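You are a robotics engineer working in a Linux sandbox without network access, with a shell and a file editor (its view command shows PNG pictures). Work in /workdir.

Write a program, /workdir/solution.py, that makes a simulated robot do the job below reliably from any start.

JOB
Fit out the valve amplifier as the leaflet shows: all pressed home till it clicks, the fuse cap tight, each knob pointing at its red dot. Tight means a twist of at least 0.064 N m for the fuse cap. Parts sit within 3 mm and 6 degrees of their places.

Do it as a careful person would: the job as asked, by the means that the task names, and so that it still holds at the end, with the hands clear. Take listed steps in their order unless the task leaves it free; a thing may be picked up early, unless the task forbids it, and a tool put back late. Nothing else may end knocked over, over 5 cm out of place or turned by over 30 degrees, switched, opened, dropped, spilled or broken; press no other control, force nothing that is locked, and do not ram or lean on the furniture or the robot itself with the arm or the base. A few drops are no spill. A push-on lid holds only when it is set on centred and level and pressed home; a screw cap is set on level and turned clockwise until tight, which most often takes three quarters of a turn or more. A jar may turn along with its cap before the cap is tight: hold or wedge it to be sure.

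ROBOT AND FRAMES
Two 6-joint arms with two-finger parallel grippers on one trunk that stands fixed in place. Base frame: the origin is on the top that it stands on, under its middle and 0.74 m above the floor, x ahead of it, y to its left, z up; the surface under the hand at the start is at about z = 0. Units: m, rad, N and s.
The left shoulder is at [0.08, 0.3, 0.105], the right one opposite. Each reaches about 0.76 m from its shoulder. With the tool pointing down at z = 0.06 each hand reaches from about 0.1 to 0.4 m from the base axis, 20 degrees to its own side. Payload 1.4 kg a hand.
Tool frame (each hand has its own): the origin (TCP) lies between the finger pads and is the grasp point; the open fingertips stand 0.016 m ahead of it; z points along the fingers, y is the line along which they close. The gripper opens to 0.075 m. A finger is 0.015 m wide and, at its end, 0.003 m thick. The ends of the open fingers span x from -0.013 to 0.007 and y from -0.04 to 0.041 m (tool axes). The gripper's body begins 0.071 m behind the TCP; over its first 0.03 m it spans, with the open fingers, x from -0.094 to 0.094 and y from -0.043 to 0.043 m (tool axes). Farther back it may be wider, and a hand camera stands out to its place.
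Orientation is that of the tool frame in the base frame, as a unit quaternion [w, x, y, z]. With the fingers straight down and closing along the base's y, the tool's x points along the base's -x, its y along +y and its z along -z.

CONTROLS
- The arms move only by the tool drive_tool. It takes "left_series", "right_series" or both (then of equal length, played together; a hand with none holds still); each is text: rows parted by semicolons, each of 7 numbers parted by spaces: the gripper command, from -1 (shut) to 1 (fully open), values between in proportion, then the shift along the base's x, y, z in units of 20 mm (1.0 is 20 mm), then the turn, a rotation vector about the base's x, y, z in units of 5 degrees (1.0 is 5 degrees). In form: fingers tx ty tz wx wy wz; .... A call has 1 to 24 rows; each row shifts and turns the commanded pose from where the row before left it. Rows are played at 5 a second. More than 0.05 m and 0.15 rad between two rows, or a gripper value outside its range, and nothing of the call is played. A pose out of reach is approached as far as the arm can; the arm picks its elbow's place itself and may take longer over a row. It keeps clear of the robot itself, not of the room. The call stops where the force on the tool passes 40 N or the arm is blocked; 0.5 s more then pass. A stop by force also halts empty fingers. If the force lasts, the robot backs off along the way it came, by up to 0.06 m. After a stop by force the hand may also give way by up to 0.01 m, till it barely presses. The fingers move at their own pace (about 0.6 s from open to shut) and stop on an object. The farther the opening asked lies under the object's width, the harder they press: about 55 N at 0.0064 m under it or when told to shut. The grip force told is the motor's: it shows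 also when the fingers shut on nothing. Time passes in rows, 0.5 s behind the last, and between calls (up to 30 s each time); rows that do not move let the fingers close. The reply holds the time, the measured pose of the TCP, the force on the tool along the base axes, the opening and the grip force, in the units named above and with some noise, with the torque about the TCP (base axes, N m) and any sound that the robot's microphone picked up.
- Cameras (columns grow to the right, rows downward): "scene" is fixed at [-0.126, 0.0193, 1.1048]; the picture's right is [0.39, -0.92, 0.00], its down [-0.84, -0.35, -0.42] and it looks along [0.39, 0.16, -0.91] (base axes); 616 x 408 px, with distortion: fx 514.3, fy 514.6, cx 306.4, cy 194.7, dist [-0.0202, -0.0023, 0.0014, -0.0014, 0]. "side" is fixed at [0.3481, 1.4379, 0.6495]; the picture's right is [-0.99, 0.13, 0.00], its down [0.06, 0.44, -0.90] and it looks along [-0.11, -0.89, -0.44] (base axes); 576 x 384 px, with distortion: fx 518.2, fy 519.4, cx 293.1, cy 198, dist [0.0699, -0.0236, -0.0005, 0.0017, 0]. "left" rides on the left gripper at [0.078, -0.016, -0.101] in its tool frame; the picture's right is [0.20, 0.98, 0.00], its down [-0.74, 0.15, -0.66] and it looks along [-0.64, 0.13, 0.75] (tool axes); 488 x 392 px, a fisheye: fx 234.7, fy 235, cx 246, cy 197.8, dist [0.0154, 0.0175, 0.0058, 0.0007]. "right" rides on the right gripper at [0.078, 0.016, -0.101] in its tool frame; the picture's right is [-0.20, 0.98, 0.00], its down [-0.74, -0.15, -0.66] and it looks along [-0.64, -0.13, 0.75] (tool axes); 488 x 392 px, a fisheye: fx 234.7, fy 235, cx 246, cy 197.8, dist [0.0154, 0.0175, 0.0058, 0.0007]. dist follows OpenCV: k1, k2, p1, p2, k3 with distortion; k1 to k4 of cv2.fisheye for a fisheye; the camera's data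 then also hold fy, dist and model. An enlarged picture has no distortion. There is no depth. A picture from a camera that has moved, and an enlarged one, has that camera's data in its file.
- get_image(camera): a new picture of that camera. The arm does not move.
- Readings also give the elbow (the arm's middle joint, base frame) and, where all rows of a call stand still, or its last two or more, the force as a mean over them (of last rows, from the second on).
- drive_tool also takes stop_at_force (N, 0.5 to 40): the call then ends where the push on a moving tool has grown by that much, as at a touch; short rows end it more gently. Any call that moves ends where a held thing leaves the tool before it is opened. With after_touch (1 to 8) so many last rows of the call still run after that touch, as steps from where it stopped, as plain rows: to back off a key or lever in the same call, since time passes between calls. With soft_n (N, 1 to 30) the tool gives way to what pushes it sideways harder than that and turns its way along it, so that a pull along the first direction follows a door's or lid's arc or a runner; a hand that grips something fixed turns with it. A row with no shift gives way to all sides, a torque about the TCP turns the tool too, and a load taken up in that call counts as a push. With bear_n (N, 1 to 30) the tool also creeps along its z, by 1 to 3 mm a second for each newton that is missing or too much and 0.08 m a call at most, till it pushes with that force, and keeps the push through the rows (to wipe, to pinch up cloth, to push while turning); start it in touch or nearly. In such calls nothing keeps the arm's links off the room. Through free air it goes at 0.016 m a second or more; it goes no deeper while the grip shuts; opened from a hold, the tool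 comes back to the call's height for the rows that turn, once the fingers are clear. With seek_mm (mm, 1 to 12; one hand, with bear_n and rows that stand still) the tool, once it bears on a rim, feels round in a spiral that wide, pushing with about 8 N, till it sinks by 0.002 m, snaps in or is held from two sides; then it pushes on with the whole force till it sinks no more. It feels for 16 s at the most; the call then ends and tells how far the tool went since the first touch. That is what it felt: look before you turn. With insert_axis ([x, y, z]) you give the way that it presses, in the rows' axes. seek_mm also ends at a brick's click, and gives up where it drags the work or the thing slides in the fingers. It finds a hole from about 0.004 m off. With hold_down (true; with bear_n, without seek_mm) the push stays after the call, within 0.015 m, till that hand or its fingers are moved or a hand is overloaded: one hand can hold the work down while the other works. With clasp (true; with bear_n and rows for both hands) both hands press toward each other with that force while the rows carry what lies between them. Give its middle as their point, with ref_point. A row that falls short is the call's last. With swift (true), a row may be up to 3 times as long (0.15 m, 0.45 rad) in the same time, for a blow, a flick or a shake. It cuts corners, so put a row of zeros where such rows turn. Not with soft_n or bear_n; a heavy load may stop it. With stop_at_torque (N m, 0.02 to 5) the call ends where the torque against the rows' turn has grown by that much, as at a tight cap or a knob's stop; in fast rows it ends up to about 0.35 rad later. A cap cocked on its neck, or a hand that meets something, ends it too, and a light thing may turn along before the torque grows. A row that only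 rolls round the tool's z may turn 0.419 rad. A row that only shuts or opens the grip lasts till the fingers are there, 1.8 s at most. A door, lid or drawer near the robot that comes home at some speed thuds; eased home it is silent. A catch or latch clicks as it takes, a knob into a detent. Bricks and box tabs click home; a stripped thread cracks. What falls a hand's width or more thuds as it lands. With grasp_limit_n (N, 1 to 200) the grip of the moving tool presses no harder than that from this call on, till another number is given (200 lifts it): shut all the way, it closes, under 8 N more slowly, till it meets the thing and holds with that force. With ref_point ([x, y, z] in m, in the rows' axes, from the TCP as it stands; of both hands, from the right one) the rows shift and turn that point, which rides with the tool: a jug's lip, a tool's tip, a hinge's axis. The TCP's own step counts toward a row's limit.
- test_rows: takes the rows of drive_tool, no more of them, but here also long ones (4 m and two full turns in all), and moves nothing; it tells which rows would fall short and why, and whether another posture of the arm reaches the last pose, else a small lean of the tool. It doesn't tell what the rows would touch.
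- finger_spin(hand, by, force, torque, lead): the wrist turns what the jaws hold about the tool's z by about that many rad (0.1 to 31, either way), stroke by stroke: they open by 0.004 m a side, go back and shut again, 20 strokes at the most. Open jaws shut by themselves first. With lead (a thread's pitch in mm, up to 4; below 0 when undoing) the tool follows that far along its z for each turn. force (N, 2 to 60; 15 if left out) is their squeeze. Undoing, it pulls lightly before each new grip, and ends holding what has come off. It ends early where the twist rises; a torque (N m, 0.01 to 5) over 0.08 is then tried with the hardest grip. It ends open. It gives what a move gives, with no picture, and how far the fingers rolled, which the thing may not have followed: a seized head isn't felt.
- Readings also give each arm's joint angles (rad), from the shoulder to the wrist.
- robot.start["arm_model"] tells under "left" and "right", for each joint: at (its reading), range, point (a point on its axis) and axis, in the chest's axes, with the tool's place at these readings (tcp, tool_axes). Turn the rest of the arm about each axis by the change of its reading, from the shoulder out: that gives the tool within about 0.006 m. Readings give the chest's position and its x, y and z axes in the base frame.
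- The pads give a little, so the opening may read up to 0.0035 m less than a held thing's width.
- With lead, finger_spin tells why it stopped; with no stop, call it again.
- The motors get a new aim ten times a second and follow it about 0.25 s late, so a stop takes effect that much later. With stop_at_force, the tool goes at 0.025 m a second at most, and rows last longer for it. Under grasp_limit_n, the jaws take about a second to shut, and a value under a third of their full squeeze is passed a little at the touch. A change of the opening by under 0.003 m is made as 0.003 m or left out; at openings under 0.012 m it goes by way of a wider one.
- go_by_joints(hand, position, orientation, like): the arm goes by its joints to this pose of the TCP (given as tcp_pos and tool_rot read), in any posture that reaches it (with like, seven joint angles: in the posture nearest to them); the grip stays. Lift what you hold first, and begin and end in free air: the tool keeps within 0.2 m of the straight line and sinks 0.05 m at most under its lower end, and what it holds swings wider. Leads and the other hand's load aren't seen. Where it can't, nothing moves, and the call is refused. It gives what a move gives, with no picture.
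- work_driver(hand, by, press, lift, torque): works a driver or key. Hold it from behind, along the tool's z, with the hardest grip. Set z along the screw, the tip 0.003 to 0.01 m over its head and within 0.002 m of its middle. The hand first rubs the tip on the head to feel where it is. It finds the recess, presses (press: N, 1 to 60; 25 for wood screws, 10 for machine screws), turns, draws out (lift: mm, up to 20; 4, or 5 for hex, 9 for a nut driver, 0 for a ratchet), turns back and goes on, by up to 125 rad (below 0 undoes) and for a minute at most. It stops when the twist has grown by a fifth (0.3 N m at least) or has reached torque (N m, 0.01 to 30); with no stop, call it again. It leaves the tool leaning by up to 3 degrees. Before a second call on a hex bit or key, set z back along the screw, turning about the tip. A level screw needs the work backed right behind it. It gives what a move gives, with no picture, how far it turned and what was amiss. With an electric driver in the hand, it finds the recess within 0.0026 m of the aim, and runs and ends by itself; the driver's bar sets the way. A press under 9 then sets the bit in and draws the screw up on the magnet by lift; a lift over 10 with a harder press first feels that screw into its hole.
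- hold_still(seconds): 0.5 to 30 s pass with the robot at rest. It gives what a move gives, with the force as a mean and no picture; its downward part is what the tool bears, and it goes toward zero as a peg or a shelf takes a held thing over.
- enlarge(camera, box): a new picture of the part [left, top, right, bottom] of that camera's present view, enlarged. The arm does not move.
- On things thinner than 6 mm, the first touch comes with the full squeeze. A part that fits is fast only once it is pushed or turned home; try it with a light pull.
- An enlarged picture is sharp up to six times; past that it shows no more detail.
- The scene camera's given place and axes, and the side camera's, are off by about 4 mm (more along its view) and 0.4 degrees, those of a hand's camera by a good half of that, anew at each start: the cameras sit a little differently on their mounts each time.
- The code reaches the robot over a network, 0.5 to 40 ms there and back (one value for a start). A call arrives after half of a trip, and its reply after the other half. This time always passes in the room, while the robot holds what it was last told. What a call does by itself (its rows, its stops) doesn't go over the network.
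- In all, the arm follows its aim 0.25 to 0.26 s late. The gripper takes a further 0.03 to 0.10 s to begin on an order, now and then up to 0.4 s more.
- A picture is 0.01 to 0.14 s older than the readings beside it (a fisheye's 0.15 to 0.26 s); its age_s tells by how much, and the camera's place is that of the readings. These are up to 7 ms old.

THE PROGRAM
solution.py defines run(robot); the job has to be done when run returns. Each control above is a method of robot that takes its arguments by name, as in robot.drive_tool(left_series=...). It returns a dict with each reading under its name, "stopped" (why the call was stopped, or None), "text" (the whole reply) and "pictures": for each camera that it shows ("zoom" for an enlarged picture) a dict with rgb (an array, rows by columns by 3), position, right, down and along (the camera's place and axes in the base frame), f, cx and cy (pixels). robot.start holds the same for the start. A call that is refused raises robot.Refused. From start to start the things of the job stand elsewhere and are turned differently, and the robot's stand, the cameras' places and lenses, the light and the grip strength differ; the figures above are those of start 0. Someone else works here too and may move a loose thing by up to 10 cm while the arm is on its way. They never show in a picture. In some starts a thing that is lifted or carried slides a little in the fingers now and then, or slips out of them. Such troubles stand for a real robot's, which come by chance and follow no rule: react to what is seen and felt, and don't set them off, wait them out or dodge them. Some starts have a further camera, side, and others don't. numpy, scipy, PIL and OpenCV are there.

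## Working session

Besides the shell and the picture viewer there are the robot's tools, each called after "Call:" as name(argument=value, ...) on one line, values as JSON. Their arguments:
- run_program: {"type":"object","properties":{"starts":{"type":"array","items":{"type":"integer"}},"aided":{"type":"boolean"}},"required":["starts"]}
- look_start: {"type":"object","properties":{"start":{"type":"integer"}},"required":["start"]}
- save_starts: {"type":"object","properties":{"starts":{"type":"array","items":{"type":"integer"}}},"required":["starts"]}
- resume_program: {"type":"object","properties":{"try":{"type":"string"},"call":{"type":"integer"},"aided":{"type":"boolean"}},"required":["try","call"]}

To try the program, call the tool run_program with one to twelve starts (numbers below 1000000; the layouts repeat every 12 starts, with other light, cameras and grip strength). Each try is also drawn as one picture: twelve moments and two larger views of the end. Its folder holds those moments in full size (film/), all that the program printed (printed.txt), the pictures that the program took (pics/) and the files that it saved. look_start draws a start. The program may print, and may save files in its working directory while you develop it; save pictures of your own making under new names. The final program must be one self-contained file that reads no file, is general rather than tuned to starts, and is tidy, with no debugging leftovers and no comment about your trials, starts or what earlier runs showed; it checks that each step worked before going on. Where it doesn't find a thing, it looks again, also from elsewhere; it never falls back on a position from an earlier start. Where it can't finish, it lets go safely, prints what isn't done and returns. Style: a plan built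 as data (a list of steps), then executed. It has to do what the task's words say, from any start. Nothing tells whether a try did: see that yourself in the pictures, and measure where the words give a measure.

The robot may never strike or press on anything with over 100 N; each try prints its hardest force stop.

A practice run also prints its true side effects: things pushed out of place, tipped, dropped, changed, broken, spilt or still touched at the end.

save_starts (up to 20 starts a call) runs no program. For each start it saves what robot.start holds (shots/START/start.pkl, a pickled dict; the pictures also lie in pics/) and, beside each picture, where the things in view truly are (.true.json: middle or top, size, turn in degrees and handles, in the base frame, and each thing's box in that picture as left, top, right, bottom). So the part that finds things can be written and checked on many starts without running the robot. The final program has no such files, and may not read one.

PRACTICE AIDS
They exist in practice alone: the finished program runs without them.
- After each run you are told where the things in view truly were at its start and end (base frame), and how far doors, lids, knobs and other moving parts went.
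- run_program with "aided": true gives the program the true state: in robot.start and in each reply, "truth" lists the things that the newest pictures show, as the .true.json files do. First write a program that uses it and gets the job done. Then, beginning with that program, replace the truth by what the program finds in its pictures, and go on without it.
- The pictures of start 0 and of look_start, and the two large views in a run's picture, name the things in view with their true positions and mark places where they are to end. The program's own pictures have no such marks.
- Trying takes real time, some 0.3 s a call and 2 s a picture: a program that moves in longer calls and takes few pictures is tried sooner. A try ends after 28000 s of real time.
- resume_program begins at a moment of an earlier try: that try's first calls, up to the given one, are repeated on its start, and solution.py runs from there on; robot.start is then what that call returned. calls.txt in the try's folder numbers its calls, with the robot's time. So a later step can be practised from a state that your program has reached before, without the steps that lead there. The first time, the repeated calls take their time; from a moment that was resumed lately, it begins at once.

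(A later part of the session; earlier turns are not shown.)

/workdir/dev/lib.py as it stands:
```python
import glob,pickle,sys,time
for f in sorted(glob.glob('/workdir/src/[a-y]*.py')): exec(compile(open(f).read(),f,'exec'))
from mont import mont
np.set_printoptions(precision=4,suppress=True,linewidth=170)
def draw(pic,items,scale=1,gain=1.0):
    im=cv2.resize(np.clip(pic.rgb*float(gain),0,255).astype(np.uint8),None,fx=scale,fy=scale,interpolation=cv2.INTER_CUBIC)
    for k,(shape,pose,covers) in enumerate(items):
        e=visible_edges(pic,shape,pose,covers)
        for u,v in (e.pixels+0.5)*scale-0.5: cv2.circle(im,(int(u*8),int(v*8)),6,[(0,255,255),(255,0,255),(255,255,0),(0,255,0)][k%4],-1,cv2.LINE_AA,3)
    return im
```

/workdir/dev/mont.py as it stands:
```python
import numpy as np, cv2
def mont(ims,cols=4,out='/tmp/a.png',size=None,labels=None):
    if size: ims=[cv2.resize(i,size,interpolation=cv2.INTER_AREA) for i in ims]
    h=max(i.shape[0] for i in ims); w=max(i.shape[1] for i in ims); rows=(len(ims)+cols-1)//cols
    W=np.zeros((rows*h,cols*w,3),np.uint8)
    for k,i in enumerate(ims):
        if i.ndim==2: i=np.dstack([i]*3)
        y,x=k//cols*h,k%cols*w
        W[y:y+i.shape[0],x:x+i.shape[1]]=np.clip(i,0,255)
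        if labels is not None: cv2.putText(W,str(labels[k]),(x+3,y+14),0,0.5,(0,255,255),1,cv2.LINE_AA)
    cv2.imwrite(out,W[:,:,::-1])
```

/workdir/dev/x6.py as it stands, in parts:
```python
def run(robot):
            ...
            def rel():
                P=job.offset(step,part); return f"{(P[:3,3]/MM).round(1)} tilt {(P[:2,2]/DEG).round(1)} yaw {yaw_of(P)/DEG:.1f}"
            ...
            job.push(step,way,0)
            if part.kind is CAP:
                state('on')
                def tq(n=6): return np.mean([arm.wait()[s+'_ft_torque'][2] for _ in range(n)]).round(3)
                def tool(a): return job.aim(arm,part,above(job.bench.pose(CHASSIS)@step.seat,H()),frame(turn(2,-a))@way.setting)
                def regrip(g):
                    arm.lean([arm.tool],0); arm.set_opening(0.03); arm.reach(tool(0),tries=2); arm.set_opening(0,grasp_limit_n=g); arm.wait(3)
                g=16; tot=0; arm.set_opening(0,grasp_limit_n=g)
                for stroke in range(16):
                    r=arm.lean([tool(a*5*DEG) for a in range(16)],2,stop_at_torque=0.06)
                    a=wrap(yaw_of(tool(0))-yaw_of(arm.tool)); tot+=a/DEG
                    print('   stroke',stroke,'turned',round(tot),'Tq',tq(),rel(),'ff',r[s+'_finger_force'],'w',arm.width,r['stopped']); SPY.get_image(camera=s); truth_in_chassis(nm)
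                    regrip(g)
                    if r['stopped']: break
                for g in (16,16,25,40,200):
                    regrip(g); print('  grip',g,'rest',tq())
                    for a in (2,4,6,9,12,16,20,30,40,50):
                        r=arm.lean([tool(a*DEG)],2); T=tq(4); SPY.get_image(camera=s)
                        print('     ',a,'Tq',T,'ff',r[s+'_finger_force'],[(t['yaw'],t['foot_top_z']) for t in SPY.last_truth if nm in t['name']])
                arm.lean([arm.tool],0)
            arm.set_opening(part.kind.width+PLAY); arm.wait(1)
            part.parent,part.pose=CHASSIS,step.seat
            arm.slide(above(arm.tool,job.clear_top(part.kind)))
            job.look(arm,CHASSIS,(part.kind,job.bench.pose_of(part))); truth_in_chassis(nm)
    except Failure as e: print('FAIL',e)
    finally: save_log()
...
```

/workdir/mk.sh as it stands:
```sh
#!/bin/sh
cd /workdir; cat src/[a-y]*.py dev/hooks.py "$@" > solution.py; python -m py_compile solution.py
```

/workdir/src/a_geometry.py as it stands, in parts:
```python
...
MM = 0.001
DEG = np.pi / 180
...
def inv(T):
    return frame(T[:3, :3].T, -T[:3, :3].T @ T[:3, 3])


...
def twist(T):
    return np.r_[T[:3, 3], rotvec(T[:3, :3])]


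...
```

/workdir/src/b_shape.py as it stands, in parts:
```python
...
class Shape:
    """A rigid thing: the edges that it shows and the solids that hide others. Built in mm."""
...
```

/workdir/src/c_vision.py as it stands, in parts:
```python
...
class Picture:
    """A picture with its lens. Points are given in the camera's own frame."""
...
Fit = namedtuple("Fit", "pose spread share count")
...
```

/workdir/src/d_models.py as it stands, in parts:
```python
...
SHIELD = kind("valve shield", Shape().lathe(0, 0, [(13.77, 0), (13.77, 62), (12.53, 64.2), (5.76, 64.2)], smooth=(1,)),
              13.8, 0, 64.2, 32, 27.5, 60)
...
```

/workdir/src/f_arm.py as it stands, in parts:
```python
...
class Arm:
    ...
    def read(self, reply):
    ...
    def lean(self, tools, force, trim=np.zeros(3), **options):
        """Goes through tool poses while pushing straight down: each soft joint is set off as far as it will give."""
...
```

Call:
run_program(starts=[2,9,5], aided=true)

```text
start 2: the program ran to its end; ended at 453 s after 546 calls; force stops 0; side effects: none; picture: runs/018_start2/film.png
truly, at the start (base frame, m): valve amplifier chassis middle [0.302, 0.084, 0.057], turned -99.0 degrees; ceramic fuse middle [0.241, -0.215, 0.024], turned -96.0 degrees; output valve middle [0.185, 0.385, 0.052], turned -90.0 degrees; output valve middle [0.305, 0.385, 0.052], turned -90.0 degrees; rectifier valve middle [0.245, 0.315, 0.056], turned -90.0 degrees; preamp valve middle [0.18, 0.315, 0.042], turned -90.0 degrees; valve shield middle [0.308, -0.164, 0.052], turned -96.0 degrees; preamp valve middle [0.31, 0.315, 0.042], turned -90.0 degrees; valve shield middle [0.297, -0.279, 0.052], turned -96.0 degrees; pointer knob middle [0.185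, -0.151, 0.029], turned -96.0 degrees; pointer knob middle [0.179, -0.209, 0.029], turned -96.0 degrees; pointer knob middle [0.173, -0.267, 0.029], turned -96.0 degrees; fuse cap middle [0.235, -0.273, 0.033], turned -96.0 degrees; pilot lens middle [0.247, -0.158, 0.029], turned -96.0 degrees; valve block middle [0.245, 0.35, 0.01], turned -90.0 degrees; red band t-shirt middle [0.377, -0.473, 0.037], its own corners (two of the hem, then the upper outer ends) [[0.436, -0.447, 0.001], [0.386, -0.494, 0.001], [0.272, -0.461, 0.006], [0.351, -0.432, 0.001]], the middle of its top edge [0.365, -0.459, 0.076], 16% lying open
truly, at the end (base frame, m): valve amplifier chassis middle [0.302, 0.084, 0.057], turned -99.0 degrees; ceramic fuse middle [0.275, -0.013, 0.075], turned -39.0 degrees; output valve middle [0.185, 0.385, 0.052], turned -90.0 degrees; output valve middle [0.305, 0.385, 0.052], turned -90.0 degrees; rectifier valve middle [0.245, 0.315, 0.056], turned -90.0 degrees; preamp valve middle [0.18, 0.315, 0.042], turned -90.0 degrees; valve shield middle [0.308, -0.164, 0.052], turned -96.0 degrees; preamp valve middle [0.31, 0.315, 0.042], turned -90.0 degrees; valve shield middle [0.297, -0.279, 0.052], turned -96.0 degrees; pointer knob middle [0.185, -0.151, 0.029], turned -96.0 degrees; pointer knob middle [0.179, -0.209, 0.029], turned -96.0 degrees; pointer knob middle [0.173, -0.267, 0.029], turned -96.0 degrees; fuse cap middle [0.275, -0.013, 0.086], turned -40.0 degrees; pilot lens middle [0.247, -0.158, 0.029], turned -96.0 degrees; amplifier parts board middle [0.241, -0.215, 0.01], turned -96.0 degrees; amplifier leaflet middle [0.554, -0.063, 0.133], turned -96.0 degrees
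  6 Tq 0.017 ff 38.4 [(51.0, [0.074, 0.099])]
      9 Tq 0.015 ff 38.0 [(49.0, [0.074, 0.099])]
      12 Tq -0.002 ff 38.6 [(45.0, [0.074, 0.099])]
      16 Tq 0.005 ff 33.2 [(42.0, [0.074, 0.099])]
      20 Tq -0.005 ff 33.0 [(38.0, [0.074, 0.099])]
      30 Tq 0.0 ff 32.9 [(28.0, [0.074, 0.099])]
      40 Tq -0.008 ff 33.2 [(18.0, [0.074, 0.099])]
      50 Tq 0.01 ff 33.4 [(8.0, [0.073, 0.099])]
  grip 200 rest -0.007
      2 Tq 0.01 ff 57.1 [(6.0, [0.073, 0.098])]
      4 Tq -0.008 ff 57.3 [(4.0, [0.073, 0.099])]
      6 Tq -0.012 ff 57.0 [(3.0, [0.073, 0.098])]
      9 Tq 0.015 ff 56.7 [(0.0, [0.073, 0.098])]
      12 Tq 0.008 ff 56.5 [(-3.0, [0.073, 0.098])]
      16 Tq 0.01 ff 56.6 [(-7.0, [0.073, 0.098])]
      20 Tq 0.023 ff 56.5 [(-11.0, [0.073, 0.098])]
      30 Tq 0.01 ff 57.1 [(-21.0, [0.073, 0.098])]
      40 Tq 0.012 ff 57.0 [(-31.0, [0.073, 0.098])]
      50 Tq -0.005 ff 56.8 [(-40.0, [0.073, 0.098])]
     truth fuse cap [100.  -11.5  86. ] tilt 0 yaw 59 [0.073, 0.098]

start 9: the program ran to its end; ended at 435 s after 550 calls; force stops 0; side effects: none; picture: runs/018_start9/film.png
truly, at the start (base frame, m): valve amplifier chassis middle [0.291, -0.221, 0.057], turned -74.0 degrees; ceramic fuse middle [0.267, -0.551, 0.024], turned -110.0 degrees; output valve middle [0.125, 0.148, 0.015], turned -43.0 degrees; output valve middle [0.305, 0.085, 0.052], turned -90.0 degrees; rectifier valve middle [0.245, 0.015, 0.056], turned -90.0 degrees; preamp valve middle [0.18, 0.015, 0.042], turned -90.0 degrees; valve shield middle [0.346, -0.518, 0.052], turned -110.0 degrees; preamp valve middle [0.31, 0.015, 0.042], turned -90.0 degrees; valve shield middle [0.306, -0.627, 0.052], turned -110.0 degrees; pointer knob middle [0.229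, -0.476, 0.029], turned -110.0 degrees; pointer knob middle [0.209, -0.53, 0.029], turned -110.0 degrees; pointer knob middle [0.189, -0.585, 0.029], turned -110.0 degrees; fuse cap middle [0.248, -0.606, 0.033], turned -110.0 degrees; pilot lens middle [0.287, -0.497, 0.029], turned -110.0 degrees; blue shorts middle [0.414, 0.347, 0.031], its own corners (two of the hem, then the upper outer ends) [[0.381, 0.294, 0.001], [0.481, 0.255, 0.001], [0.483, 0.431, 0.001], [0.352, 0.374, 0.002]], the middle of its top edge [0.329, 0.432, 0.001], 20% lying open; amplifier leaflet middle [0.566, -0.413, 0.133], turned -95.0 degrees
truly, at the end (base frame, m): valve amplifier chassis middle [0.291, -0.222, 0.057], turned -74.0 degrees; ceramic fuse middle [0.307, -0.321, 0.075], turned -103.0 degrees; output valve middle [0.125, 0.148, 0.015], turned -43.0 degrees; output valve middle [0.305, 0.085, 0.052], turned -90.0 degrees; rectifier valve middle [0.245, 0.015, 0.056], turned -90.0 degrees; preamp valve middle [0.18, 0.015, 0.042], turned -90.0 degrees; valve shield middle [0.346, -0.518, 0.052], turned -110.0 degrees; preamp valve middle [0.31, 0.015, 0.042], turned -90.0 degrees; valve shield middle [0.306, -0.627, 0.052], turned -110.0 degrees; pointer knob middle [0.229, -0.476, 0.029], turned -110.0 degrees; pointer knob middle [0.209, -0.53, 0.029], turned -110.0 degrees; pointer knob middle [0.189, -0.585, 0.029], turned -110.0 degrees; fuse cap middle [0.307, -0.321, 0.086], turned 18.0 degrees; pilot lens middle [0.287, -0.497, 0.029], turned -110.0 degrees; amplifier parts board middle [0.267, -0.551, 0.01], turned -110.0 degrees; amplifier leaflet middle [0.566, -0.413, 0.133], turned -95.0 degrees
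5 ff 32.5 [(105.0, [0.074, 0.099])]
      9 Tq -0.005 ff 32.6 [(102.0, [0.074, 0.099])]
      12 Tq 0.015 ff 31.9 [(100.0, [0.074, 0.099])]
      16 Tq -0.002 ff 32.6 [(95.0, [0.074, 0.099])]
      20 Tq 0.022 ff 32.2 [(91.0, [0.074, 0.099])]
      30 Tq 0.008 ff 32.3 [(81.0, [0.074, 0.099])]
      40 Tq 0.003 ff 32.4 [(71.0, [0.073, 0.099])]
      50 Tq -0.003 ff 32.4 [(61.0, [0.073, 0.099])]
  grip 200 rest -0.018
      2 Tq 0.002 ff 54.4 [(62.0, [0.073, 0.099])]
      4 Tq -0.01 ff 54.3 [(62.0, [0.073, 0.099])]
      6 Tq -0.01 ff 54.0 [(61.0, [0.073, 0.099])]
      9 Tq 0.002 ff 53.8 [(58.0, [0.073, 0.099])]
      12 Tq -0.012 ff 54.1 [(55.0, [0.073, 0.099])]
      16 Tq -0.073 ff 54.7 [(52.0, [0.073, 0.099])]
      20 Tq -0.01 ff 54.9 [(48.0, [0.073, 0.099])]
      30 Tq -0.025 ff 54.5 [(38.0, [0.073, 0.098])]
      40 Tq -0.017 ff 54.4 [(28.0, [0.073, 0.098])]
      50 Tq -0.03 ff 55.3 [(18.0, [0.073, 0.098])]
     truth fuse cap [100.5 -12.2  86. ] tilt 0 yaw 92 [0.073, 0.098]

start 5: the program ran to its end; ended at 446 s after 540 calls; force stops 0; side effects: none; picture: runs/018_start5/film.png
truly, at the start (base frame, m): valve amplifier chassis middle [0.252, 0.278, 0.057], turned -90.0 degrees; output valve middle [0.107, 0.595, 0.015], turned -100.0 degrees; output valve middle [0.305, 0.585, 0.052], turned -90.0 degrees; rectifier valve middle [0.245, 0.515, 0.056], turned -90.0 degrees; preamp valve middle [0.18, 0.515, 0.042], turned -90.0 degrees; valve shield middle [0.313, 0.032, 0.052], turned -85.0 degrees; preamp valve middle [0.31, 0.515, 0.042], turned -90.0 degrees; valve shield middle [0.323, -0.084, 0.052], turned -85.0 degrees; pointer knob middle [0.19, 0.022, 0.029], turned -85.0 degrees; pointer knob middle [0.194,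 -0.036, 0.029], turned -85.0 degrees; pointer knob middle [0.199, -0.093, 0.029], turned -85.0 degrees; fuse cap middle [0.261, -0.088, 0.033], turned -85.0 degrees; pilot lens middle [0.252, 0.027, 0.029], turned -85.0 degrees; red band t-shirt middle [0.377, -0.272, 0.037], its own corners (two of the hem, then the upper outer ends) [[0.436, -0.247, 0.001], [0.386, -0.294, 0.001], [0.271, -0.261, 0.006], [0.351, -0.232, 0.001]], the middle of its top edge [0.363, -0.254, 0.073], 17% lying open; amplifier leaflet middle [0.534, 0.087, 0.133], turned -92.0 degrees; valve block middle [0.245, 0.55, 0.01], turned -90.0 degrees
truly, at the end (base frame, m): valve amplifier chassis middle [0.252, 0.278, 0.057], turned -90.0 degrees; output valve middle [0.107, 0.595, 0.015], turned -100.0 degrees; output valve middle [0.305, 0.585, 0.052], turned -90.0 degrees; rectifier valve middle [0.245, 0.515, 0.056], turned -90.0 degrees; preamp valve middle [0.18, 0.515, 0.042], turned -90.0 degrees; valve shield middle [0.313, 0.032, 0.052], turned -85.0 degrees; preamp valve middle [0.31, 0.515, 0.042], turned -90.0 degrees; valve shield middle [0.323, -0.084, 0.052], turned -85.0 degrees; pointer knob middle [0.19, 0.022, 0.029], turned -85.0 degrees; pointer knob middle [0.194, -0.036, 0.029], turned -85.0 degrees; pointer knob middle [0.199, -0.093, 0.029], turned -85.0 degrees; fuse cap middle [0.239, 0.178, 0.086], turned 72.0 degrees; pilot lens middle [0.252, 0.027, 0.029], turned -85.0 degrees; amplifier parts board middle [0.256, -0.031, 0.01], turned -85.0 degrees; amplifier leaflet middle [0.534, 0.087, 0.133], turned -92.0 degrees; valve block middle [0.245, 0.55, 0.01], turned -90.0 degrees
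 36.6 [(164.0, [0.074, 0.099])]
      9 Tq -0.008 ff 36.3 [(161.0, [0.074, 0.099])]
      12 Tq -0.002 ff 35.8 [(158.0, [0.074, 0.099])]
      16 Tq 0.02 ff 36.3 [(154.0, [0.074, 0.099])]
      20 Tq 0.018 ff 36.3 [(150.0, [0.074, 0.099])]
      30 Tq 0.01 ff 35.9 [(141.0, [0.074, 0.099])]
      40 Tq 0.015 ff 36.4 [(131.0, [0.074, 0.099])]
      50 Tq 0.022 ff 36.6 [(121.0, [0.074, 0.099])]
  grip 200 rest 0.008
      2 Tq 0.015 ff 52.7 [(120.0, [0.074, 0.099])]
      4 Tq 0.045 ff 51.3 [(118.0, [0.074, 0.099])]
      6 Tq 0.015 ff 52.4 [(116.0, [0.074, 0.099])]
      9 Tq -0.008 ff 51.9 [(113.0, [0.074, 0.099])]
      12 Tq -0.012 ff 51.8 [(110.0, [0.074, 0.099])]
      16 Tq 0.022 ff 52.5 [(106.0, [0.074, 0.099])]
      20 Tq 0.003 ff 52.2 [(101.0, [0.074, 0.099])]
      30 Tq -0.008 ff 52.4 [(91.0, [0.074, 0.099])]
      40 Tq 0.003 ff 52.0 [(81.0, [0.074, 0.099])]
      50 Tq 0.01 ff 52.0 [(72.0, [0.073, 0.099])]
     truth fuse cap [100. -13.  86.] tilt 0 yaw 162 [0.074, 0.099]
```

```bash
cd /workdir && for s in 2 9 5; do echo "### $s"; sed -n '/seat on/,$p' runs/018_start$s/printed.txt | grep -v '^ *$' | cut -c1-150 | sed 's/     truth fuse cap/ T/; s/\[\(([-0-9.]*\), /\1 /' | awk '/^      [0-9]/{printf "%s:%s/%s ",$1,$3,$6; next}/ T /{print "      ",$0; next}{print}' ; done
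```

```text
### 2
    part vs seat on [-0.1  0.4  0.2] tilt [-0.3 -0.4] yaw 44.7 0.59
        T [100.  -11.5  87. ] tilt 0 yaw 45 [0.075, 0.1]
   stroke 0 turned 75 Tq 0.007 [ 0.4  0.6 -0.6] tilt [-0.8 -0.4] yaw -29.7 ff 19.7 w 0.02 None
        T [100.  -11.5  87. ] tilt 0 yaw -28 [0.074, 0.099]
   !168 drive_tool ['stopped in row 9 (right hand): the torque grew by the amount asked; the commanded pose is now the measured one']
   stroke 1 turned 98 Tq -0.017 [-0.1 -0.1 -0.6] tilt [-0.1  0.2] yaw 22.0 ff 10.2 w 0.02 stopped in row 9 (right hand): the torque grew by the amount
        T [100.  -11.5  87. ] tilt 0 yaw -51 [0.074, 0.099]
  grip 16 rest 0.008
2:0.02/(-153.0 4:0.032/(-156.0 6:0.03/(-159.0 9:0.03/(-163.0 12:0.022/(-166.0 16:0.012/(-170.0 20:0.002/(-175.0 30:0.038/(175.0 40:0.025/(165.0 50:0.002/(155.0   grip 16 rest 0.007
2:0.002/(154.0 4:0.018/(151.0 6:0.01/(149.0 9:0.032/(146.0 12:0.035/(143.0 16:0.005/(139.0 20:0.025/(135.0 30:0.002/(125.0 40:0.02/(115.0 50:0.035/(106.0   grip 25 rest -0.015
2:0.015/(104.0 4:0.018/(102.0 6:0.008/(100.0 9:0.015/(97.0 12:0.012/(94.0 16:0.018/(90.0 20:0.008/(86.0 30:0.028/(76.0 40:-0.02/(66.0 50:0.01/(56.0   grip 40 rest -0.02
2:-0.002/(55.0 4:-0.005/(53.0 6:0.017/(51.0 9:0.015/(49.0 12:-0.002/(45.0 16:0.005/(42.0 20:-0.005/(38.0 30:0.0/(28.0 40:-0.008/(18.0 50:0.01/(8.0   grip 200 rest -0.007
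2:0.01/(6.0 4:-0.008/(4.0 6:-0.012/(3.0 9:0.015/(0.0 12:0.008/(-3.0 16:0.01/(-7.0 20:0.023/(-11.0 30:0.01/(-21.0 40:0.012/(-31.0 50:-0.005/(-40.0         T [100.  -11.5  86. ] tilt 0 yaw 59 [0.073, 0.098]
### 9
    part vs seat on [-0.   0.1 -0.3] tilt [0.7 0.2] yaw 75.2 0.55
        T [ 99.6 -11.9  87. ] tilt 0 yaw 75 [0.075, 0.1]
   stroke 0 turned 75 Tq -0.013 [ 0.2 -0.3 -1. ] tilt [-0.   0.3] yaw 0.3 ff 17.9 w 0.0203 None
        T [ 99.6 -11.9  87. ] tilt 0 yaw 0 [0.074, 0.099]
   !170 drive_tool ['stopped in row 9 (right hand): the torque grew by the amount asked; the commanded pose is now the measured one']
   stroke 1 turned 103 Tq -0.007 [ 0.3 -0.5 -1.4] tilt [0.1 0.4] yaw 46.2 ff 14.7 w 0.0199 stopped in row 9 (right hand): the torque grew by the amoun
        T [ 99.6 -11.9  87. ] tilt 0 yaw -29 [0.074, 0.099]
  grip 16 rest -0.007
2:0.038/(-103.0 4:0.012/(-106.0 6:0.005/(-108.0 9:0.03/(-111.0 12:0.017/(-114.0 16:0.017/(-118.0 20:0.0/(-122.0 30:0.01/(-132.0 40:0.04/(-142.0 50:0.02/(-152.0   grip 16 rest -0.003
2:0.018/(-154.0 4:0.028/(-156.0 6:0.038/(-158.0 9:0.03/(-161.0 12:0.02/(-165.0 16:0.018/(-169.0 20:0.018/(-171.0 30:-0.008/(179.0 40:0.0/(167.0 50:-0.005/(158.0   grip 25 rest -0.002
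2:0.012/(157.0 4:0.048/(155.0 6:0.017/(153.0 9:-0.005/(150.0 12:-0.008/(147.0 16:0.012/(143.0 20:0.022/(139.0 30:0.022/(129.0 40:0.025/(119.0 50:0.0/(109.0   grip 40 rest -0.005
2:0.0/(108.0 4:0.012/(107.0 6:0.025/(105.0 9:-0.005/(102.0 12:0.015/(100.0 16:-0.002/(95.0 20:0.022/(91.0 30:0.008/(81.0 40:0.003/(71.0 50:-0.003/(61.0   grip 200 rest -0.018
2:0.002/(62.0 4:-0.01/(62.0 6:-0.01/(61.0 9:0.002/(58.0 12:-0.012/(55.0 16:-0.073/(52.0 20:-0.01/(48.0 30:-0.025/(38.0 40:-0.017/(28.0 50:-0.03/(18.0         T [100.5 -12.2  86. ] tilt 0 yaw 92 [0.073, 0.098]
### 5
    part vs seat on [-0.  -0.3  0.1] tilt [0.2 0.9] yaw 75.4 0.58
        T [100. -13.  87.] tilt 0 yaw 75 [0.075, 0.1]
   !160 drive_tool ['stopped in row 9 (left hand): the torque grew by the amount asked; the commanded pose is now the measured one']
   stroke 0 turned 32 Tq -0.0 [ 0.3 -0.6 -0.1] tilt [-0.4  0.2] yaw 43.5 ff 16.5 w 0.0201 stopped in row 9 (left hand): the torque grew by the amount 
        T [100. -13.  87.] tilt 0 yaw 44 [0.075, 0.1]
  grip 16 rest 0.017
2:0.02/(-46.0 4:0.02/(-48.0 6:0.023/(-50.0 9:0.012/(-53.0 12:0.015/(-55.0 16:0.022/(-60.0 20:0.005/(-63.0 30:-0.002/(-73.0 40:0.008/(-84.0 50:-0.03/(-93.0   grip 16 rest 0.017
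2:0.035/(-95.0 4:0.015/(-97.0 6:0.025/(-98.0 9:0.032/(-102.0 12:0.035/(-104.0 16:0.008/(-108.0 20:0.022/(-112.0 30:0.04/(-122.0 40:0.02/(-133.0 50:0.028/(-143.0   grip 25 rest -0.007
2:0.01/(-145.0 4:0.008/(-147.0 6:0.02/(-149.0 9:0.038/(-152.0 12:0.002/(-155.0 16:0.0/(-159.0 20:0.02/(-163.0 30:-0.02/(-173.0 40:0.008/(177.0 50:0.002/(167.0   grip 40 rest -0.013
2:0.008/(168.0 4:-0.01/(165.0 6:-0.012/(164.0 9:-0.008/(161.0 12:-0.002/(158.0 16:0.02/(154.0 20:0.018/(150.0 30:0.01/(141.0 40:0.015/(131.0 50:0.022/(121.0   grip 200 rest 0.008
2:0.015/(120.0 4:0.045/(118.0 6:0.015/(116.0 9:-0.008/(113.0 12:-0.012/(110.0 16:0.022/(106.0 20:0.003/(101.0 30:-0.008/(91.0 40:0.003/(81.0 50:0.01/(72.0         T [100. -13.  86.] tilt 0 yaw 162 [0.074, 0.099]
```

```bash
cd /workdir && python - <<'E'
s=open('dev/x6.py').read()
s=s.replace("range(16):\n                    r=arm.lean([tool(a*5*DEG) for a in range(16)],2,stop_at_torque=0.06)","range(30):\n                    r=arm.lean([tool(a*5*DEG) for a in range(16)],2); T=tq()")
s=s.replace("'Tq',tq(),rel()","'Tq',T,rel()").replace("if r['stopped']: break","if T>0.06: break")
s=s.replace("for a in (2,4,6,9,12,16,20,30,40,50)","for a in (1,2,4,6,9,12,20,30)").replace("T=tq(4); SPY","T=tq(3); SPY").replace("(16,16,25,40,200)","(16,25,40,200)")
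open('dev/x6.py','w').write(s)
E
./mk.sh dev/x6.py
```

```text
(no output)
```

Call:
run_program(starts=[2,9], aided=true)

```text
start 2: the program ran to its end; ended at 611 s after 593 calls; force stops 0; side effects: none; picture: runs/019_start2/film.png
truly, at the start (base frame, m): valve amplifier chassis middle [0.302, 0.084, 0.057], turned -99.0 degrees; ceramic fuse middle [0.241, -0.215, 0.024], turned -96.0 degrees; output valve middle [0.185, 0.385, 0.052], turned -90.0 degrees; output valve middle [0.305, 0.385, 0.052], turned -90.0 degrees; rectifier valve middle [0.245, 0.315, 0.056], turned -90.0 degrees; preamp valve middle [0.18, 0.315, 0.042], turned -90.0 degrees; valve shield middle [0.308, -0.164, 0.052], turned -96.0 degrees; preamp valve middle [0.31, 0.315, 0.042], turned -90.0 degrees; valve shield middle [0.297, -0.279, 0.052], turned -96.0 degrees; pointer knob middle [0.185, -0.151, 0.029], turned -96.0 degrees; pointer knob middle [0.179, -0.209, 0.029], turned -96.0 degrees; pointer knob middle [0.173, -0.267, 0.029], turned -96.0 degrees; fuse cap middle [0.235, -0.273, 0.033], turned -96.0 degrees; pilot lens middle [0.247, -0.158, 0.029], turned -96.0 degrees; valve block middle [0.245, 0.35, 0.01], turned -90.0 degrees; red band t-shirt middle [0.377, -0.473, 0.037], its own corners (two of the hem, then the upper outer ends) [[0.436, -0.447, 0.001], [0.386, -0.494, 0.001], [0.272, -0.461, 0.006], [0.351, -0.432, 0.001]], the middle of its top edge [0.365, -0.459, 0.076], 16% lying open
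truly, at the end (base frame, m): valve amplifier chassis middle [0.302, 0.084, 0.057], turned -99.0 degrees; ceramic fuse middle [0.275, -0.013, 0.075], turned -39.0 degrees; output valve middle [0.185, 0.385, 0.052], turned -90.0 degrees; output valve middle [0.305, 0.385, 0.052], turned -90.0 degrees; rectifier valve middle [0.245, 0.315, 0.056], turned -90.0 degrees; preamp valve middle [0.18, 0.315, 0.042], turned -90.0 degrees; valve shield middle [0.308, -0.164, 0.052], turned -96.0 degrees; preamp valve middle [0.31, 0.315, 0.042], turned -90.0 degrees; valve shield middle [0.297, -0.279, 0.052], turned -96.0 degrees; pointer knob middle [0.185, -0.151, 0.029], turned -96.0 degrees; pointer knob middle [0.179, -0.209, 0.029], turned -96.0 degrees; pointer knob middle [0.173, -0.267, 0.029], turned -96.0 degrees; fuse cap middle [0.275, -0.013, 0.083], turned -54.0 degrees; pilot lens middle [0.247, -0.158, 0.029], turned -96.0 degrees; amplifier parts board middle [0.241, -0.215, 0.01], turned -96.0 degrees; amplifier leaflet middle [0.554, -0.063, 0.133], turned -96.0 degrees
3 ff 22.3 [(-54.0, [0.07, 0.095])]
      30 Tq 0.02 ff 22.1 [(-54.0, [0.07, 0.095])]
  grip 40 rest -0.008
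      1 Tq 0.087 ff 38.2 [(-54.0, [0.07, 0.095])]
      2 Tq -0.0 ff 37.7 [(-54.0, [0.07, 0.095])]
      4 Tq 0.097 ff 38.4 [(-54.0, [0.07, 0.095])]
      6 Tq 0.003 ff 37.8 [(-54.0, [0.07, 0.095])]
      9 Tq 0.033 ff 37.6 [(-54.0, [0.07, 0.095])]
      12 Tq 0.09 ff 36.6 [(-54.0, [0.07, 0.095])]
      20 Tq 0.163 ff 36.9 [(-54.0, [0.07, 0.095])]
      30 Tq 0.117 ff 36.7 [(-54.0, [0.07, 0.095])]
  grip 200 rest -0.022
      1 Tq 0.1 ff 56.9 [(-54.0, [0.07, 0.095])]
      2 Tq 0.117 ff 57.0 [(-54.0, [0.07, 0.095])]
      4 Tq 0.167 ff 56.7 [(-54.0, [0.07, 0.095])]
      6 Tq 0.213 ff 57.4 [(-54.0, [0.07, 0.095])]
      9 Tq 0.107 ff 57.0 [(-54.0, [0.07, 0.095])]
      12 Tq 0.16 ff 56.6 [(-54.0, [0.07, 0.095])]
      20 Tq 0.243 ff 57.2 [(-54.0, [0.07, 0.095])]
      30 Tq 0.247 ff 56.9 [(-54.0, [0.07, 0.095])]
     truth fuse cap [100.  -11.5  83. ] tilt 0 yaw 45 [0.07, 0.095]

start 9: the program ran to its end; ended at 599 s after 608 calls; force stops 0; side effects: none; picture: runs/019_start9/film.png
truly, at the start (base frame, m): valve amplifier chassis middle [0.291, -0.221, 0.057], turned -74.0 degrees; ceramic fuse middle [0.267, -0.551, 0.024], turned -110.0 degrees; output valve middle [0.125, 0.148, 0.015], turned -43.0 degrees; output valve middle [0.305, 0.085, 0.052], turned -90.0 degrees; rectifier valve middle [0.245, 0.015, 0.056], turned -90.0 degrees; preamp valve middle [0.18, 0.015, 0.042], turned -90.0 degrees; valve shield middle [0.346, -0.518, 0.052], turned -110.0 degrees; preamp valve middle [0.31, 0.015, 0.042], turned -90.0 degrees; valve shield middle [0.306, -0.627, 0.052], turned -110.0 degrees; pointer knob middle [0.229, -0.476, 0.029], turned -110.0 degrees; pointer knob middle [0.209, -0.53, 0.029], turned -110.0 degrees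; pointer knob middle [0.189, -0.585, 0.029], turned -110.0 degrees; fuse cap middle [0.248, -0.606, 0.033], turned -110.0 degrees; pilot lens middle [0.287, -0.497, 0.029], turned -110.0 degrees; blue shorts middle [0.414, 0.347, 0.031], its own corners (two of the hem, then the upper outer ends) [[0.381, 0.294, 0.001], [0.481, 0.255, 0.001], [0.483, 0.431, 0.001], [0.352, 0.374, 0.002]], the middle of its top edge [0.329, 0.432, 0.001], 20% lying open; amplifier leaflet middle [0.566, -0.413, 0.133], turned -95.0 degrees
truly, at the end (base frame, m): valve amplifier chassis middle [0.297, -0.222, 0.057], turned -72.0 degrees; ceramic fuse middle [0.317, -0.321, 0.075], turned -102.0 degrees; output valve middle [0.125, 0.148, 0.015], turned -43.0 degrees; output valve middle [0.305, 0.085, 0.052], turned -90.0 degrees; rectifier valve middle [0.245, 0.015, 0.056], turned -90.0 degrees; preamp valve middle [0.18, 0.015, 0.042], turned -90.0 degrees; valve shield middle [0.346, -0.518, 0.052], turned -110.0 degrees; preamp valve middle [0.31, 0.015, 0.042], turned -90.0 degrees; valve shield middle [0.306, -0.627, 0.052], turned -110.0 degrees; pointer knob middle [0.229, -0.476, 0.029], turned -110.0 degrees; pointer knob middle [0.209, -0.53, 0.029], turned -110.0 degrees; pointer knob middle [0.189, -0.585, 0.029], turned -110.0 degrees; fuse cap middle [0.317, -0.321, 0.083], turned 3.0 degrees; pilot lens middle [0.287, -0.497, 0.029], turned -110.0 degrees; amplifier parts board middle [0.267, -0.551, 0.01], turned -110.0 degrees; amplifier leaflet middle [0.566, -0.413, 0.133], turned -95.0 degrees
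.0, [0.07, 0.095])]
      20 Tq 0.083 ff 24.2 [(3.0, [0.07, 0.095])]
      30 Tq 0.257 ff 24.2 [(2.0, [0.07, 0.095])]
  grip 40 rest -0.013
      1 Tq 0.053 ff 30.7 [(3.0, [0.07, 0.095])]
      2 Tq 0.093 ff 31.7 [(3.0, [0.07, 0.095])]
      4 Tq 0.047 ff 31.4 [(3.0, [0.07, 0.095])]
      6 Tq 0.073 ff 31.0 [(3.0, [0.07, 0.095])]
      9 Tq 0.023 ff 30.3 [(3.0, [0.07, 0.095])]
      12 Tq 0.07 ff 28.8 [(3.0, [0.07, 0.095])]
      20 Tq 0.077 ff 31.2 [(3.0, [0.07, 0.095])]
      30 Tq 0.287 ff 32.0 [(2.0, [0.07, 0.095])]
  grip 200 rest 0.012
      1 Tq 0.057 ff 53.8 [(3.0, [0.07, 0.095])]
      2 Tq 0.07 ff 53.7 [(3.0, [0.07, 0.095])]
      4 Tq 0.177 ff 54.2 [(2.0, [0.07, 0.095])]
      6 Tq 0.157 ff 53.9 [(3.0, [0.07, 0.095])]
      9 Tq 0.09 ff 54.1 [(3.0, [0.07, 0.095])]
      12 Tq 0.11 ff 53.5 [(3.0, [0.07, 0.095])]
      20 Tq 0.11 ff 54.1 [(3.0, [0.07, 0.095])]
      30 Tq 0.477 ff 54.0 [(2.0, [0.07, 0.095])]
     truth fuse cap [103.3  -2.6  83. ] tilt 0 yaw 77 [0.07, 0.095]
```

```bash
cd /workdir && for s in 2 9; do echo "### $s"; sed -n '/seat on/,$p' runs/019_start$s/printed.txt | grep -v '^ *$' | cut -c1-150 | sed 's/     truth fuse cap/ T/; s/\[\(([-0-9.]*\), /\1 /' | awk '/^      [0-9]/{printf "%s:%s/%s ",$1,$3,$6; next}/^ T /{print $(NF-2),$(NF-1); next}/stroke/{printf "%s %s %s ",$2,$4,$6; next}{print}' ; done
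```

```text
### 2
    part vs seat on [-0.   0.4  0.1] tilt [-0.3 -0.6] yaw 44.8 0.61
45 [0.075,
0 74 0.012 -29 [0.074,
1 149 0.008 -103 [0.074,
2 224 0.035 -178 [0.074,
3 298 0.018 108 [0.073,
4 373 0.008 34 [0.073,
5 447 0.002 -41 [0.073,
6 522 0.012 -115 [0.073,
7 596 0.025 170 [0.072,
8 671 0.005 94 [0.072,
9 745 0.01 21 [0.072,
10 820 0.012 -54 [0.071,
11 895 0.017 -130 [0.071,
12 969 0.0 160 [0.071,
13 1044 0.018 85 [0.07,
14 1118 0.067 51 [0.07,
  grip 16 rest -0.02
1:0.0/(-48.0 2:0.023/(-48.0 4:0.04/(-48.0 6:0.003/(-48.0 9:0.037/(-48.0 12:0.04/(-50.0 20:0.007/(-50.0 30:0.063/(-50.0   grip 25 rest -0.027
1:0.063/(-50.0 2:0.063/(-50.0 4:-0.007/(-50.0 6:0.013/(-50.0 9:0.073/(-50.0 12:0.06/(-52.0 20:0.063/(-54.0 30:0.02/(-54.0   grip 40 rest -0.008
1:0.087/(-54.0 2:-0.0/(-54.0 4:0.097/(-54.0 6:0.003/(-54.0 9:0.033/(-54.0 12:0.09/(-54.0 20:0.163/(-54.0 30:0.117/(-54.0   grip 200 rest -0.022
1:0.1/(-54.0 2:0.117/(-54.0 4:0.167/(-54.0 6:0.213/(-54.0 9:0.107/(-54.0 12:0.16/(-54.0 20:0.243/(-54.0 30:0.247/(-54.0 45 [0.07,
### 9
    part vs seat on [ 0.   0.  -0.4] tilt [0.7 0.4] yaw 74.4 0.53
75 [0.075,
0 75 0.008 0 [0.074,
1 149 0.0 -75 [0.074,
2 224 0.02 -149 [0.074,
3 299 0.02 135 [0.073,
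4 374 -0.007 62 [0.073,
5 448 0.01 -15 [0.073,
6 522 0.017 -90 [0.073,
7 597 0.01 -165 [0.072,
8 672 0.032 119 [0.072,
9 745 0.008 46 [0.072,
10 812 0.0 -15 [0.071,
11 882 0.002 -63 [0.071,
12 952 0.032 -119 [0.071,
13 1025 0.012 -171 [0.071,
14 1099 0.018 159 [0.071,
15 1174 0.003 101 [0.07,
16 1247 0.138 77 [0.07,
  grip 16 rest 0.005
1:0.05/(3.0 2:0.093/(3.0 4:0.093/(3.0 6:0.053/(3.0 9:0.033/(3.0 12:0.093/(3.0 20:0.063/(3.0 30:0.177/(3.0   grip 25 rest -0.143
1:0.003/(3.0 2:0.07/(3.0 4:0.077/(3.0 6:0.07/(3.0 9:0.02/(3.0 12:0.02/(3.0 20:0.083/(3.0 30:0.257/(2.0   grip 40 rest -0.013
1:0.053/(3.0 2:0.093/(3.0 4:0.047/(3.0 6:0.073/(3.0 9:0.023/(3.0 12:0.07/(3.0 20:0.077/(3.0 30:0.287/(2.0   grip 200 rest 0.012
1:0.057/(3.0 2:0.07/(3.0 4:0.177/(2.0 6:0.157/(3.0 9:0.09/(3.0 12:0.11/(3.0 20:0.11/(3.0 30:0.477/(2.0 77 [0.07,
```

```bash
cd /workdir && grep "stroke\|truth\|!" runs/019_start9/printed.txt | cut -c1-170 | tail -42
```

```text
     truth ceramic fuse [ 99.9 -10.9  75. ] tilt 0 yaw -30 [0.059, 0.091]
     truth fuse cap [ 99.6 -11.9  87. ] tilt 0 yaw 75 [0.075, 0.1]
   stroke 0 turned 75 Tq 0.008 [-0.  -0.3 -0.9] tilt [-0.4  0.1] yaw 0.1 ff 17.8 w 0.0203 None
     truth fuse cap [ 99.6 -11.9  87. ] tilt 0 yaw 0 [0.074, 0.099]
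   stroke 1 turned 149 Tq 0.0 [-0.1 -0.3 -0.7] tilt [-0.3  0.4] yaw 0.1 ff 14.9 w 0.0199 None
     truth fuse cap [ 99.6 -11.9  87. ] tilt 0 yaw -75 [0.074, 0.099]
   stroke 2 turned 224 Tq 0.02 [-0.2 -0.4 -1. ] tilt [-0.2 -0.1] yaw 0.2 ff 11.5 w 0.0199 None
     truth fuse cap [ 99.6 -11.9  86. ] tilt 0 yaw -149 [0.074, 0.099]
   stroke 3 turned 299 Tq 0.02 [-0.7  0.  -2.5] tilt [0.2 0.5] yaw 0.1 ff 12.3 w 0.0203 None
     truth fuse cap [ 99.6 -11.9  86. ] tilt 0 yaw 135 [0.073, 0.099]
   stroke 4 turned 374 Tq -0.007 [-0.1 -0.4 -3.5] tilt [-0.3  0.2] yaw 0.1 ff 14.4 w 0.0199 None
     truth fuse cap [ 99.6 -11.9  86. ] tilt 0 yaw 62 [0.073, 0.098]
   stroke 5 turned 448 Tq 0.01 [-0.7  0.5 -4.3] tilt [-0.   0.4] yaw 0.4 ff 12.0 w 0.0199 None
     truth fuse cap [ 99.6 -11.9  85. ] tilt 0 yaw -15 [0.073, 0.098]
   stroke 6 turned 522 Tq 0.017 [-0.2 -0.  -5.6] tilt [-0.4  0.2] yaw 0.5 ff 13.2 w 0.0203 None
     truth fuse cap [ 99.6 -11.9  85. ] tilt 0 yaw -90 [0.073, 0.098]
   stroke 7 turned 597 Tq 0.01 [-0.7  0.5 -6.3] tilt [-0.7  0.1] yaw 0.1 ff 15.0 w 0.0199 None
     truth fuse cap [ 99.6 -11.9  85. ] tilt 0 yaw -165 [0.072, 0.097]
   stroke 8 turned 672 Tq 0.032 [-0.6  0.5 -7.5] tilt [-0.9  0.3] yaw 0.1 ff 12.8 w 0.0199 None
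     truth fuse cap [ 99.6 -11.9  84. ] tilt 0 yaw 119 [0.072, 0.097]
   stroke 9 turned 745 Tq 0.008 [-0.9  0.8 -8.2] tilt [-0.8  0.2] yaw 1.8 ff 15.1 w 0.0203 None
     truth fuse cap [ 99.6 -11.9  84. ] tilt 0 yaw 46 [0.072, 0.097]
   stroke 10 turned 812 Tq 0.0 [  1.1   3.9 -11. ] tilt [-0.5 -0.8] yaw 7.5 ff 14.1 w 0.0192 None
     truth fuse cap [101.6  -8.3  84. ] tilt 0 yaw -15 [0.071, 0.096]
   stroke 11 turned 882 Tq 0.002 [ -0.5   9.9 -12.8] tilt [ 1.6 -2.2] yaw 5.1 ff 15.7 w 0.0192 None
     truth fuse cap [103.3  -2.6  84. ] tilt 0 yaw -63 [0.071, 0.096]
   stroke 12 turned 952 Tq 0.032 [ -0.1   9.3 -13.2] tilt [ 2.2 -3.2] yaw 4.4 ff 14.1 w 0.0199 None
     truth fuse cap [103.3  -2.6  83. ] tilt 0 yaw -119 [0.071, 0.096]
   stroke 13 turned 1025 Tq 0.012 [  0.    9.1 -12.4] tilt [ 3.1 -4.2] yaw 1.9 ff 12.8 w 0.0203 None
     truth fuse cap [103.3  -2.6  83. ] tilt 0 yaw -171 [0.071, 0.096]
   stroke 14 turned 1099 Tq 0.018 [ -4.2  13.5 -12.2] tilt [ 4.3 -4.3] yaw 1.2 ff 13.9 w 0.0192 None
     truth fuse cap [103.3  -2.6  83. ] tilt 0 yaw 159 [0.071, 0.096]
   stroke 15 turned 1174 Tq 0.003 [ -2.1  11.5 -12.5] tilt [ 3.4 -3.6] yaw 0.5 ff 14.3 w 0.0203 None
     truth fuse cap [103.3  -2.6  83. ] tilt 0 yaw 101 [0.07, 0.095]
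   stroke 16 turned 1247 Tq 0.138 [ -5.   13.9 -12. ] tilt [ 4.1 -5. ] yaw 1.8 ff 15.2 w 0.0196 None
     truth fuse cap [103.3  -2.6  83. ] tilt 0 yaw 77 [0.07, 0.095]
     truth fuse cap [103.3  -2.6  83. ] tilt 0 yaw 77 [0.07, 0.095]
```

View /workdir/runs/019_start9/film.png

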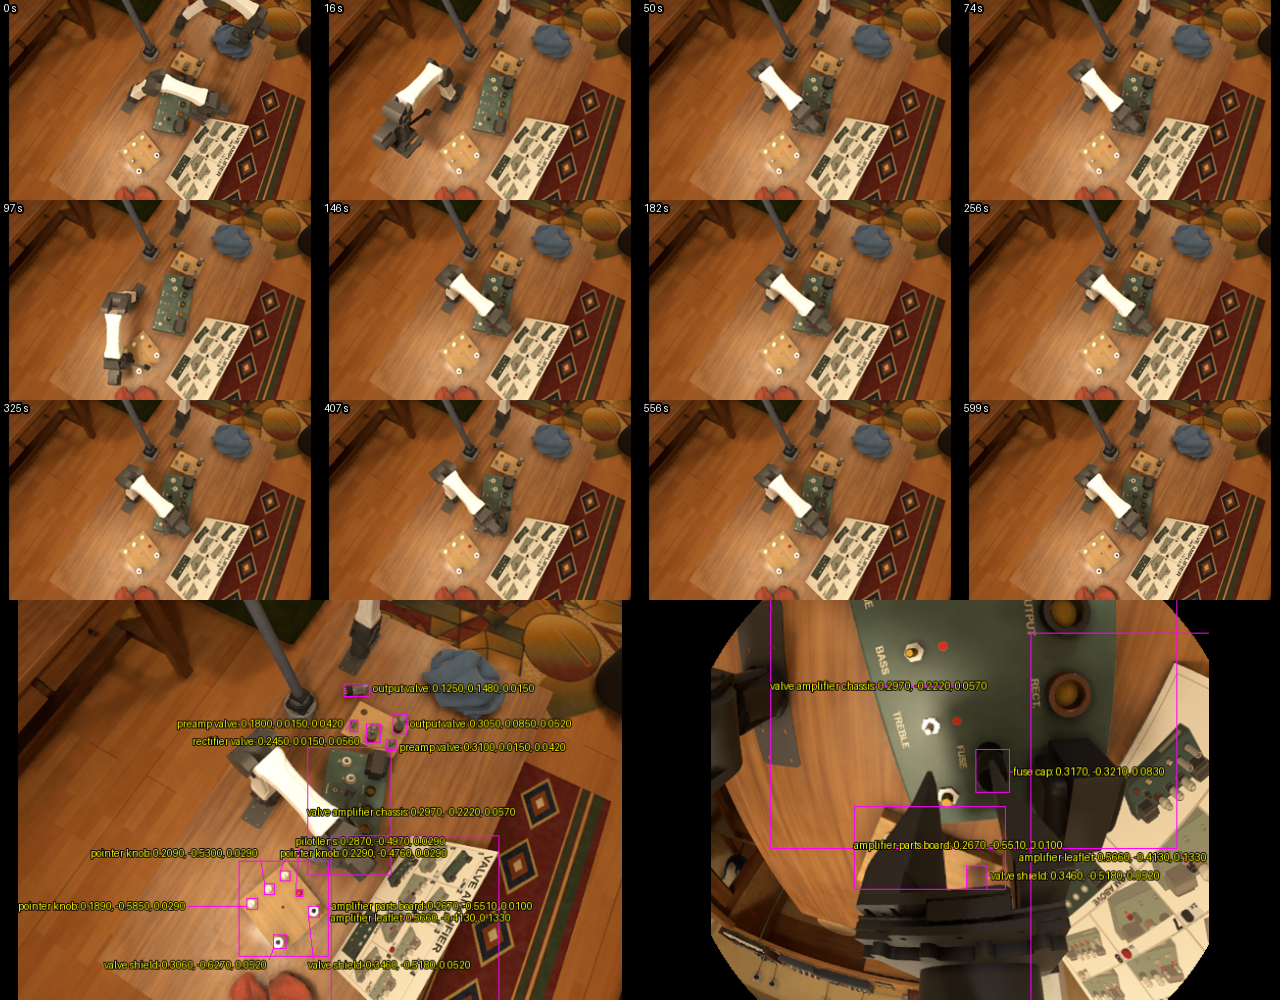

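```bash
cd /workdir && cat >> dev/lib.py <<'E'
def mkshape(d):
    s=Shape(); s.__dict__.update(d); return s
def load(path):
    L=pickle.load(open(path,'rb'))
    for l in L:
        l['P']=lambda l=l:[Picture({**p,'rgb':cv2.imdecode(p['jpg'],1)}) for p in l['pics']]
        l['S']=mkshape(l['shape']); l['C']=[(mkshape(c),p,m) for c,p,m in l['covers']]; l['fit']=Fit(*l['fit'])
    return L
def tw(T): d=twist(T); return f'{(d[:3]/MM).round(1)} {(d[3:]/DEG).round(1)}'
E
cd dev && python - <<'E'
from lib import *
L=load('../runs/011_start2/log.pkl')
ims=[];lab=[]
for k,l in enumerate(L):
    if l['who']=='see_held':
        n=len(l['S'].creases); print(k,n,round(l['fit'].share,2),l['fit'].count,tw(inv(l['prior'])@l['fit'].pose))
        if n==len(SHIELD.shape.creases) and len(ims)<6:
            P=l['P'](); ims.append(draw(P[0],[(l['S'],l['fit'].pose,l['C']),(l['S'],l['prior'],l['C'])][:2 if len(ims)%2==0 else 0],1,1.3)); lab.append(k)
mont(ims,3,labels=lab,size=(600,600))
E
```

```text
9 336 0.52 614 [ 0.3 -0.   0.1] [ 0.4 -0.6  0. ]
11 336 0.5 614 [ 0.1 -0.1 -0. ] [-0. -0. -0.]
13 336 0.49 614 [-0.  -0.  -0.1] [-0.1 -0.  -0. ]
15 336 0.49 614 [-0.  0. -0.] [ 0.  0. -0.]
17 336 0.49 614 [ 0.  -0.1  0. ] [-0.1 -0.1 -0. ]
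19 336 0.49 614 [-0. -0.  0.] [-0.1 -0.  -0. ]
21 336 0.44 662 [ 1.  -2.8  0.3] [-4.3 -1.5 -0. ]
28 336 0.5 726 [-0.7 -1.6  0.6] [-0.9  1.3 -0. ]
30 336 0.5 726 [0. 0. 0.] [ 0.  0. -0.]
32 336 0.48 726 [-0.  -0.1 -0. ] [-0.1  0.  -0. ]
34 336 0.47 724 [-0.1  0.2 -0.1] [ 0.  -0.1 -0. ]
36 336 0.44 726 [ 0.2 -0.1  0.1] [-0.  -0.1 -0. ]
38 336 0.45 754 [ 4.1 -3.9  0.5] [-4.9 -5.2 -0. ]
40 336 0.48 752 [ 3.1 -2.9  0.5] [-3.3 -3.6 -0. ]
47 288 0.44 486 [ 0.2  0.2 -0.3] [ 0.1 -0.2 -0. ]
49 288 0.44 486 [-0.1 -0.   0. ] [-0.   0.1 -0. ]
51 288 0.43 484 [-0.1  0.   0.1] [ 0.1  0.  -0. ]
53 288 0.43 484 [-0. -0.  0.] [ 0.  0. -0.]
55 288 0.43 486 [-0.  -0.1  0. ] [-0.1 -0.1 -0. ]
57 288 0.46 486 [0.  0.1 0.1] [ 0.   0.4 -0. ]
59 288 0.45 488 [-0.9 -0.2  0.3] [-0.5  2.6 -0. ]
66 288 0.39 422 [ 0.1 -0.1  0.2] [ 0.2 -0.  -0. ]
68 288 0.38 422 [ 0.1 -0.   0.1] [-0.  0. -0.]
70 288 0.39 426 [ 0.  -0.   0.1] [-0.  0. -0.]
72 288 0.37 424 [0. 0. 0.] [ 0.1 -0.1 -0. ]
74 288 0.39 426 [0.  0.  0.1] [ 0.1  0.  -0. ]
76 288 0.38 430 [-0.5  0.6 -0. ] [ 1.4  1.  -0. ]
78 288 0.34 440 [-0.5  0.8  0.2] [ 2.   1.2 -0. ]
85 120 0.5 202 [1.2 1.1 0.6] [-3.7  0.9  0. ]
87 120 0.49 202 [-0.  -0.2  0. ] [-0.2  0.1  0. ]
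89 120 0.48 204 [-0.1  0.   0.1] [0.  0.5 0. ]
91 120 0.51 200 [-0.2  0.2  0. ] [ 1.2  1.4 -0. ]
93 120 0.44 204 [ 0.5  0.1 -0.2] [ 0.5 -0.   0. ]
95 120 0.44 200 [-0.2 -0.1  0.2] [-0.2 -0.1  0. ]
97 120 0.32 220 [-1.3 -1.3  1.6] [ 2.1 -0.2 -0. ]
99 120 0.17 190 [0.6 1.7 0.7] [-1.2  0.9 -0. ]
106 120 0.77 204 [-0.5  0.2  0.1] [ 0.3 -0.   0. ]
108 120 0.75 204 [-0. -0.  0.] [ 0.   0.1 -0. ]
110 120 0.76 204 [-0.  0. -0.] [ 0. -0. -0.]
112 120 0.76 204 [ 0. -0.  0.] [-0. -0. -0.]
114 120 0.78 204 [-0.1  0.1 -0. ] [-0. -0. -0.]
116 120 0.78 204 [ 0. -0.  0.] [ 0.   0.1 -0. ]
118 120 0.75 204 [ 1.5 -0.4  0.2] [-0.8 -2.9 -0. ]
120 120 0.33 222 [ 3.1 -0.8  0.3] [1.  0.9 0. ]
127 48 0.89 38 [ 0.1 -0.6  0. ] [-0.5 -0.1 -0. ]
129 48 0.86 38 [-0. -0.  0.] [-0.3 -0.  -0. ]
131 48 0.86 38 [-0. -0.  0.] [-0.2 -0.1 -0. ]
133 48 0.87 38 [ 0. -0. -0.] [-0.1 -0.  -0. ]
135 48 0.88 38 [-0. -0.  0.] [-0.2 -0.   0. ]
137 48 0.75 34 [-0.1  0.7  0.1] [-0.4 -0.   0. ]
139 48 0.7 34 [-0.   0.9  0.2] [-0.4 -0.2  0. ]
```

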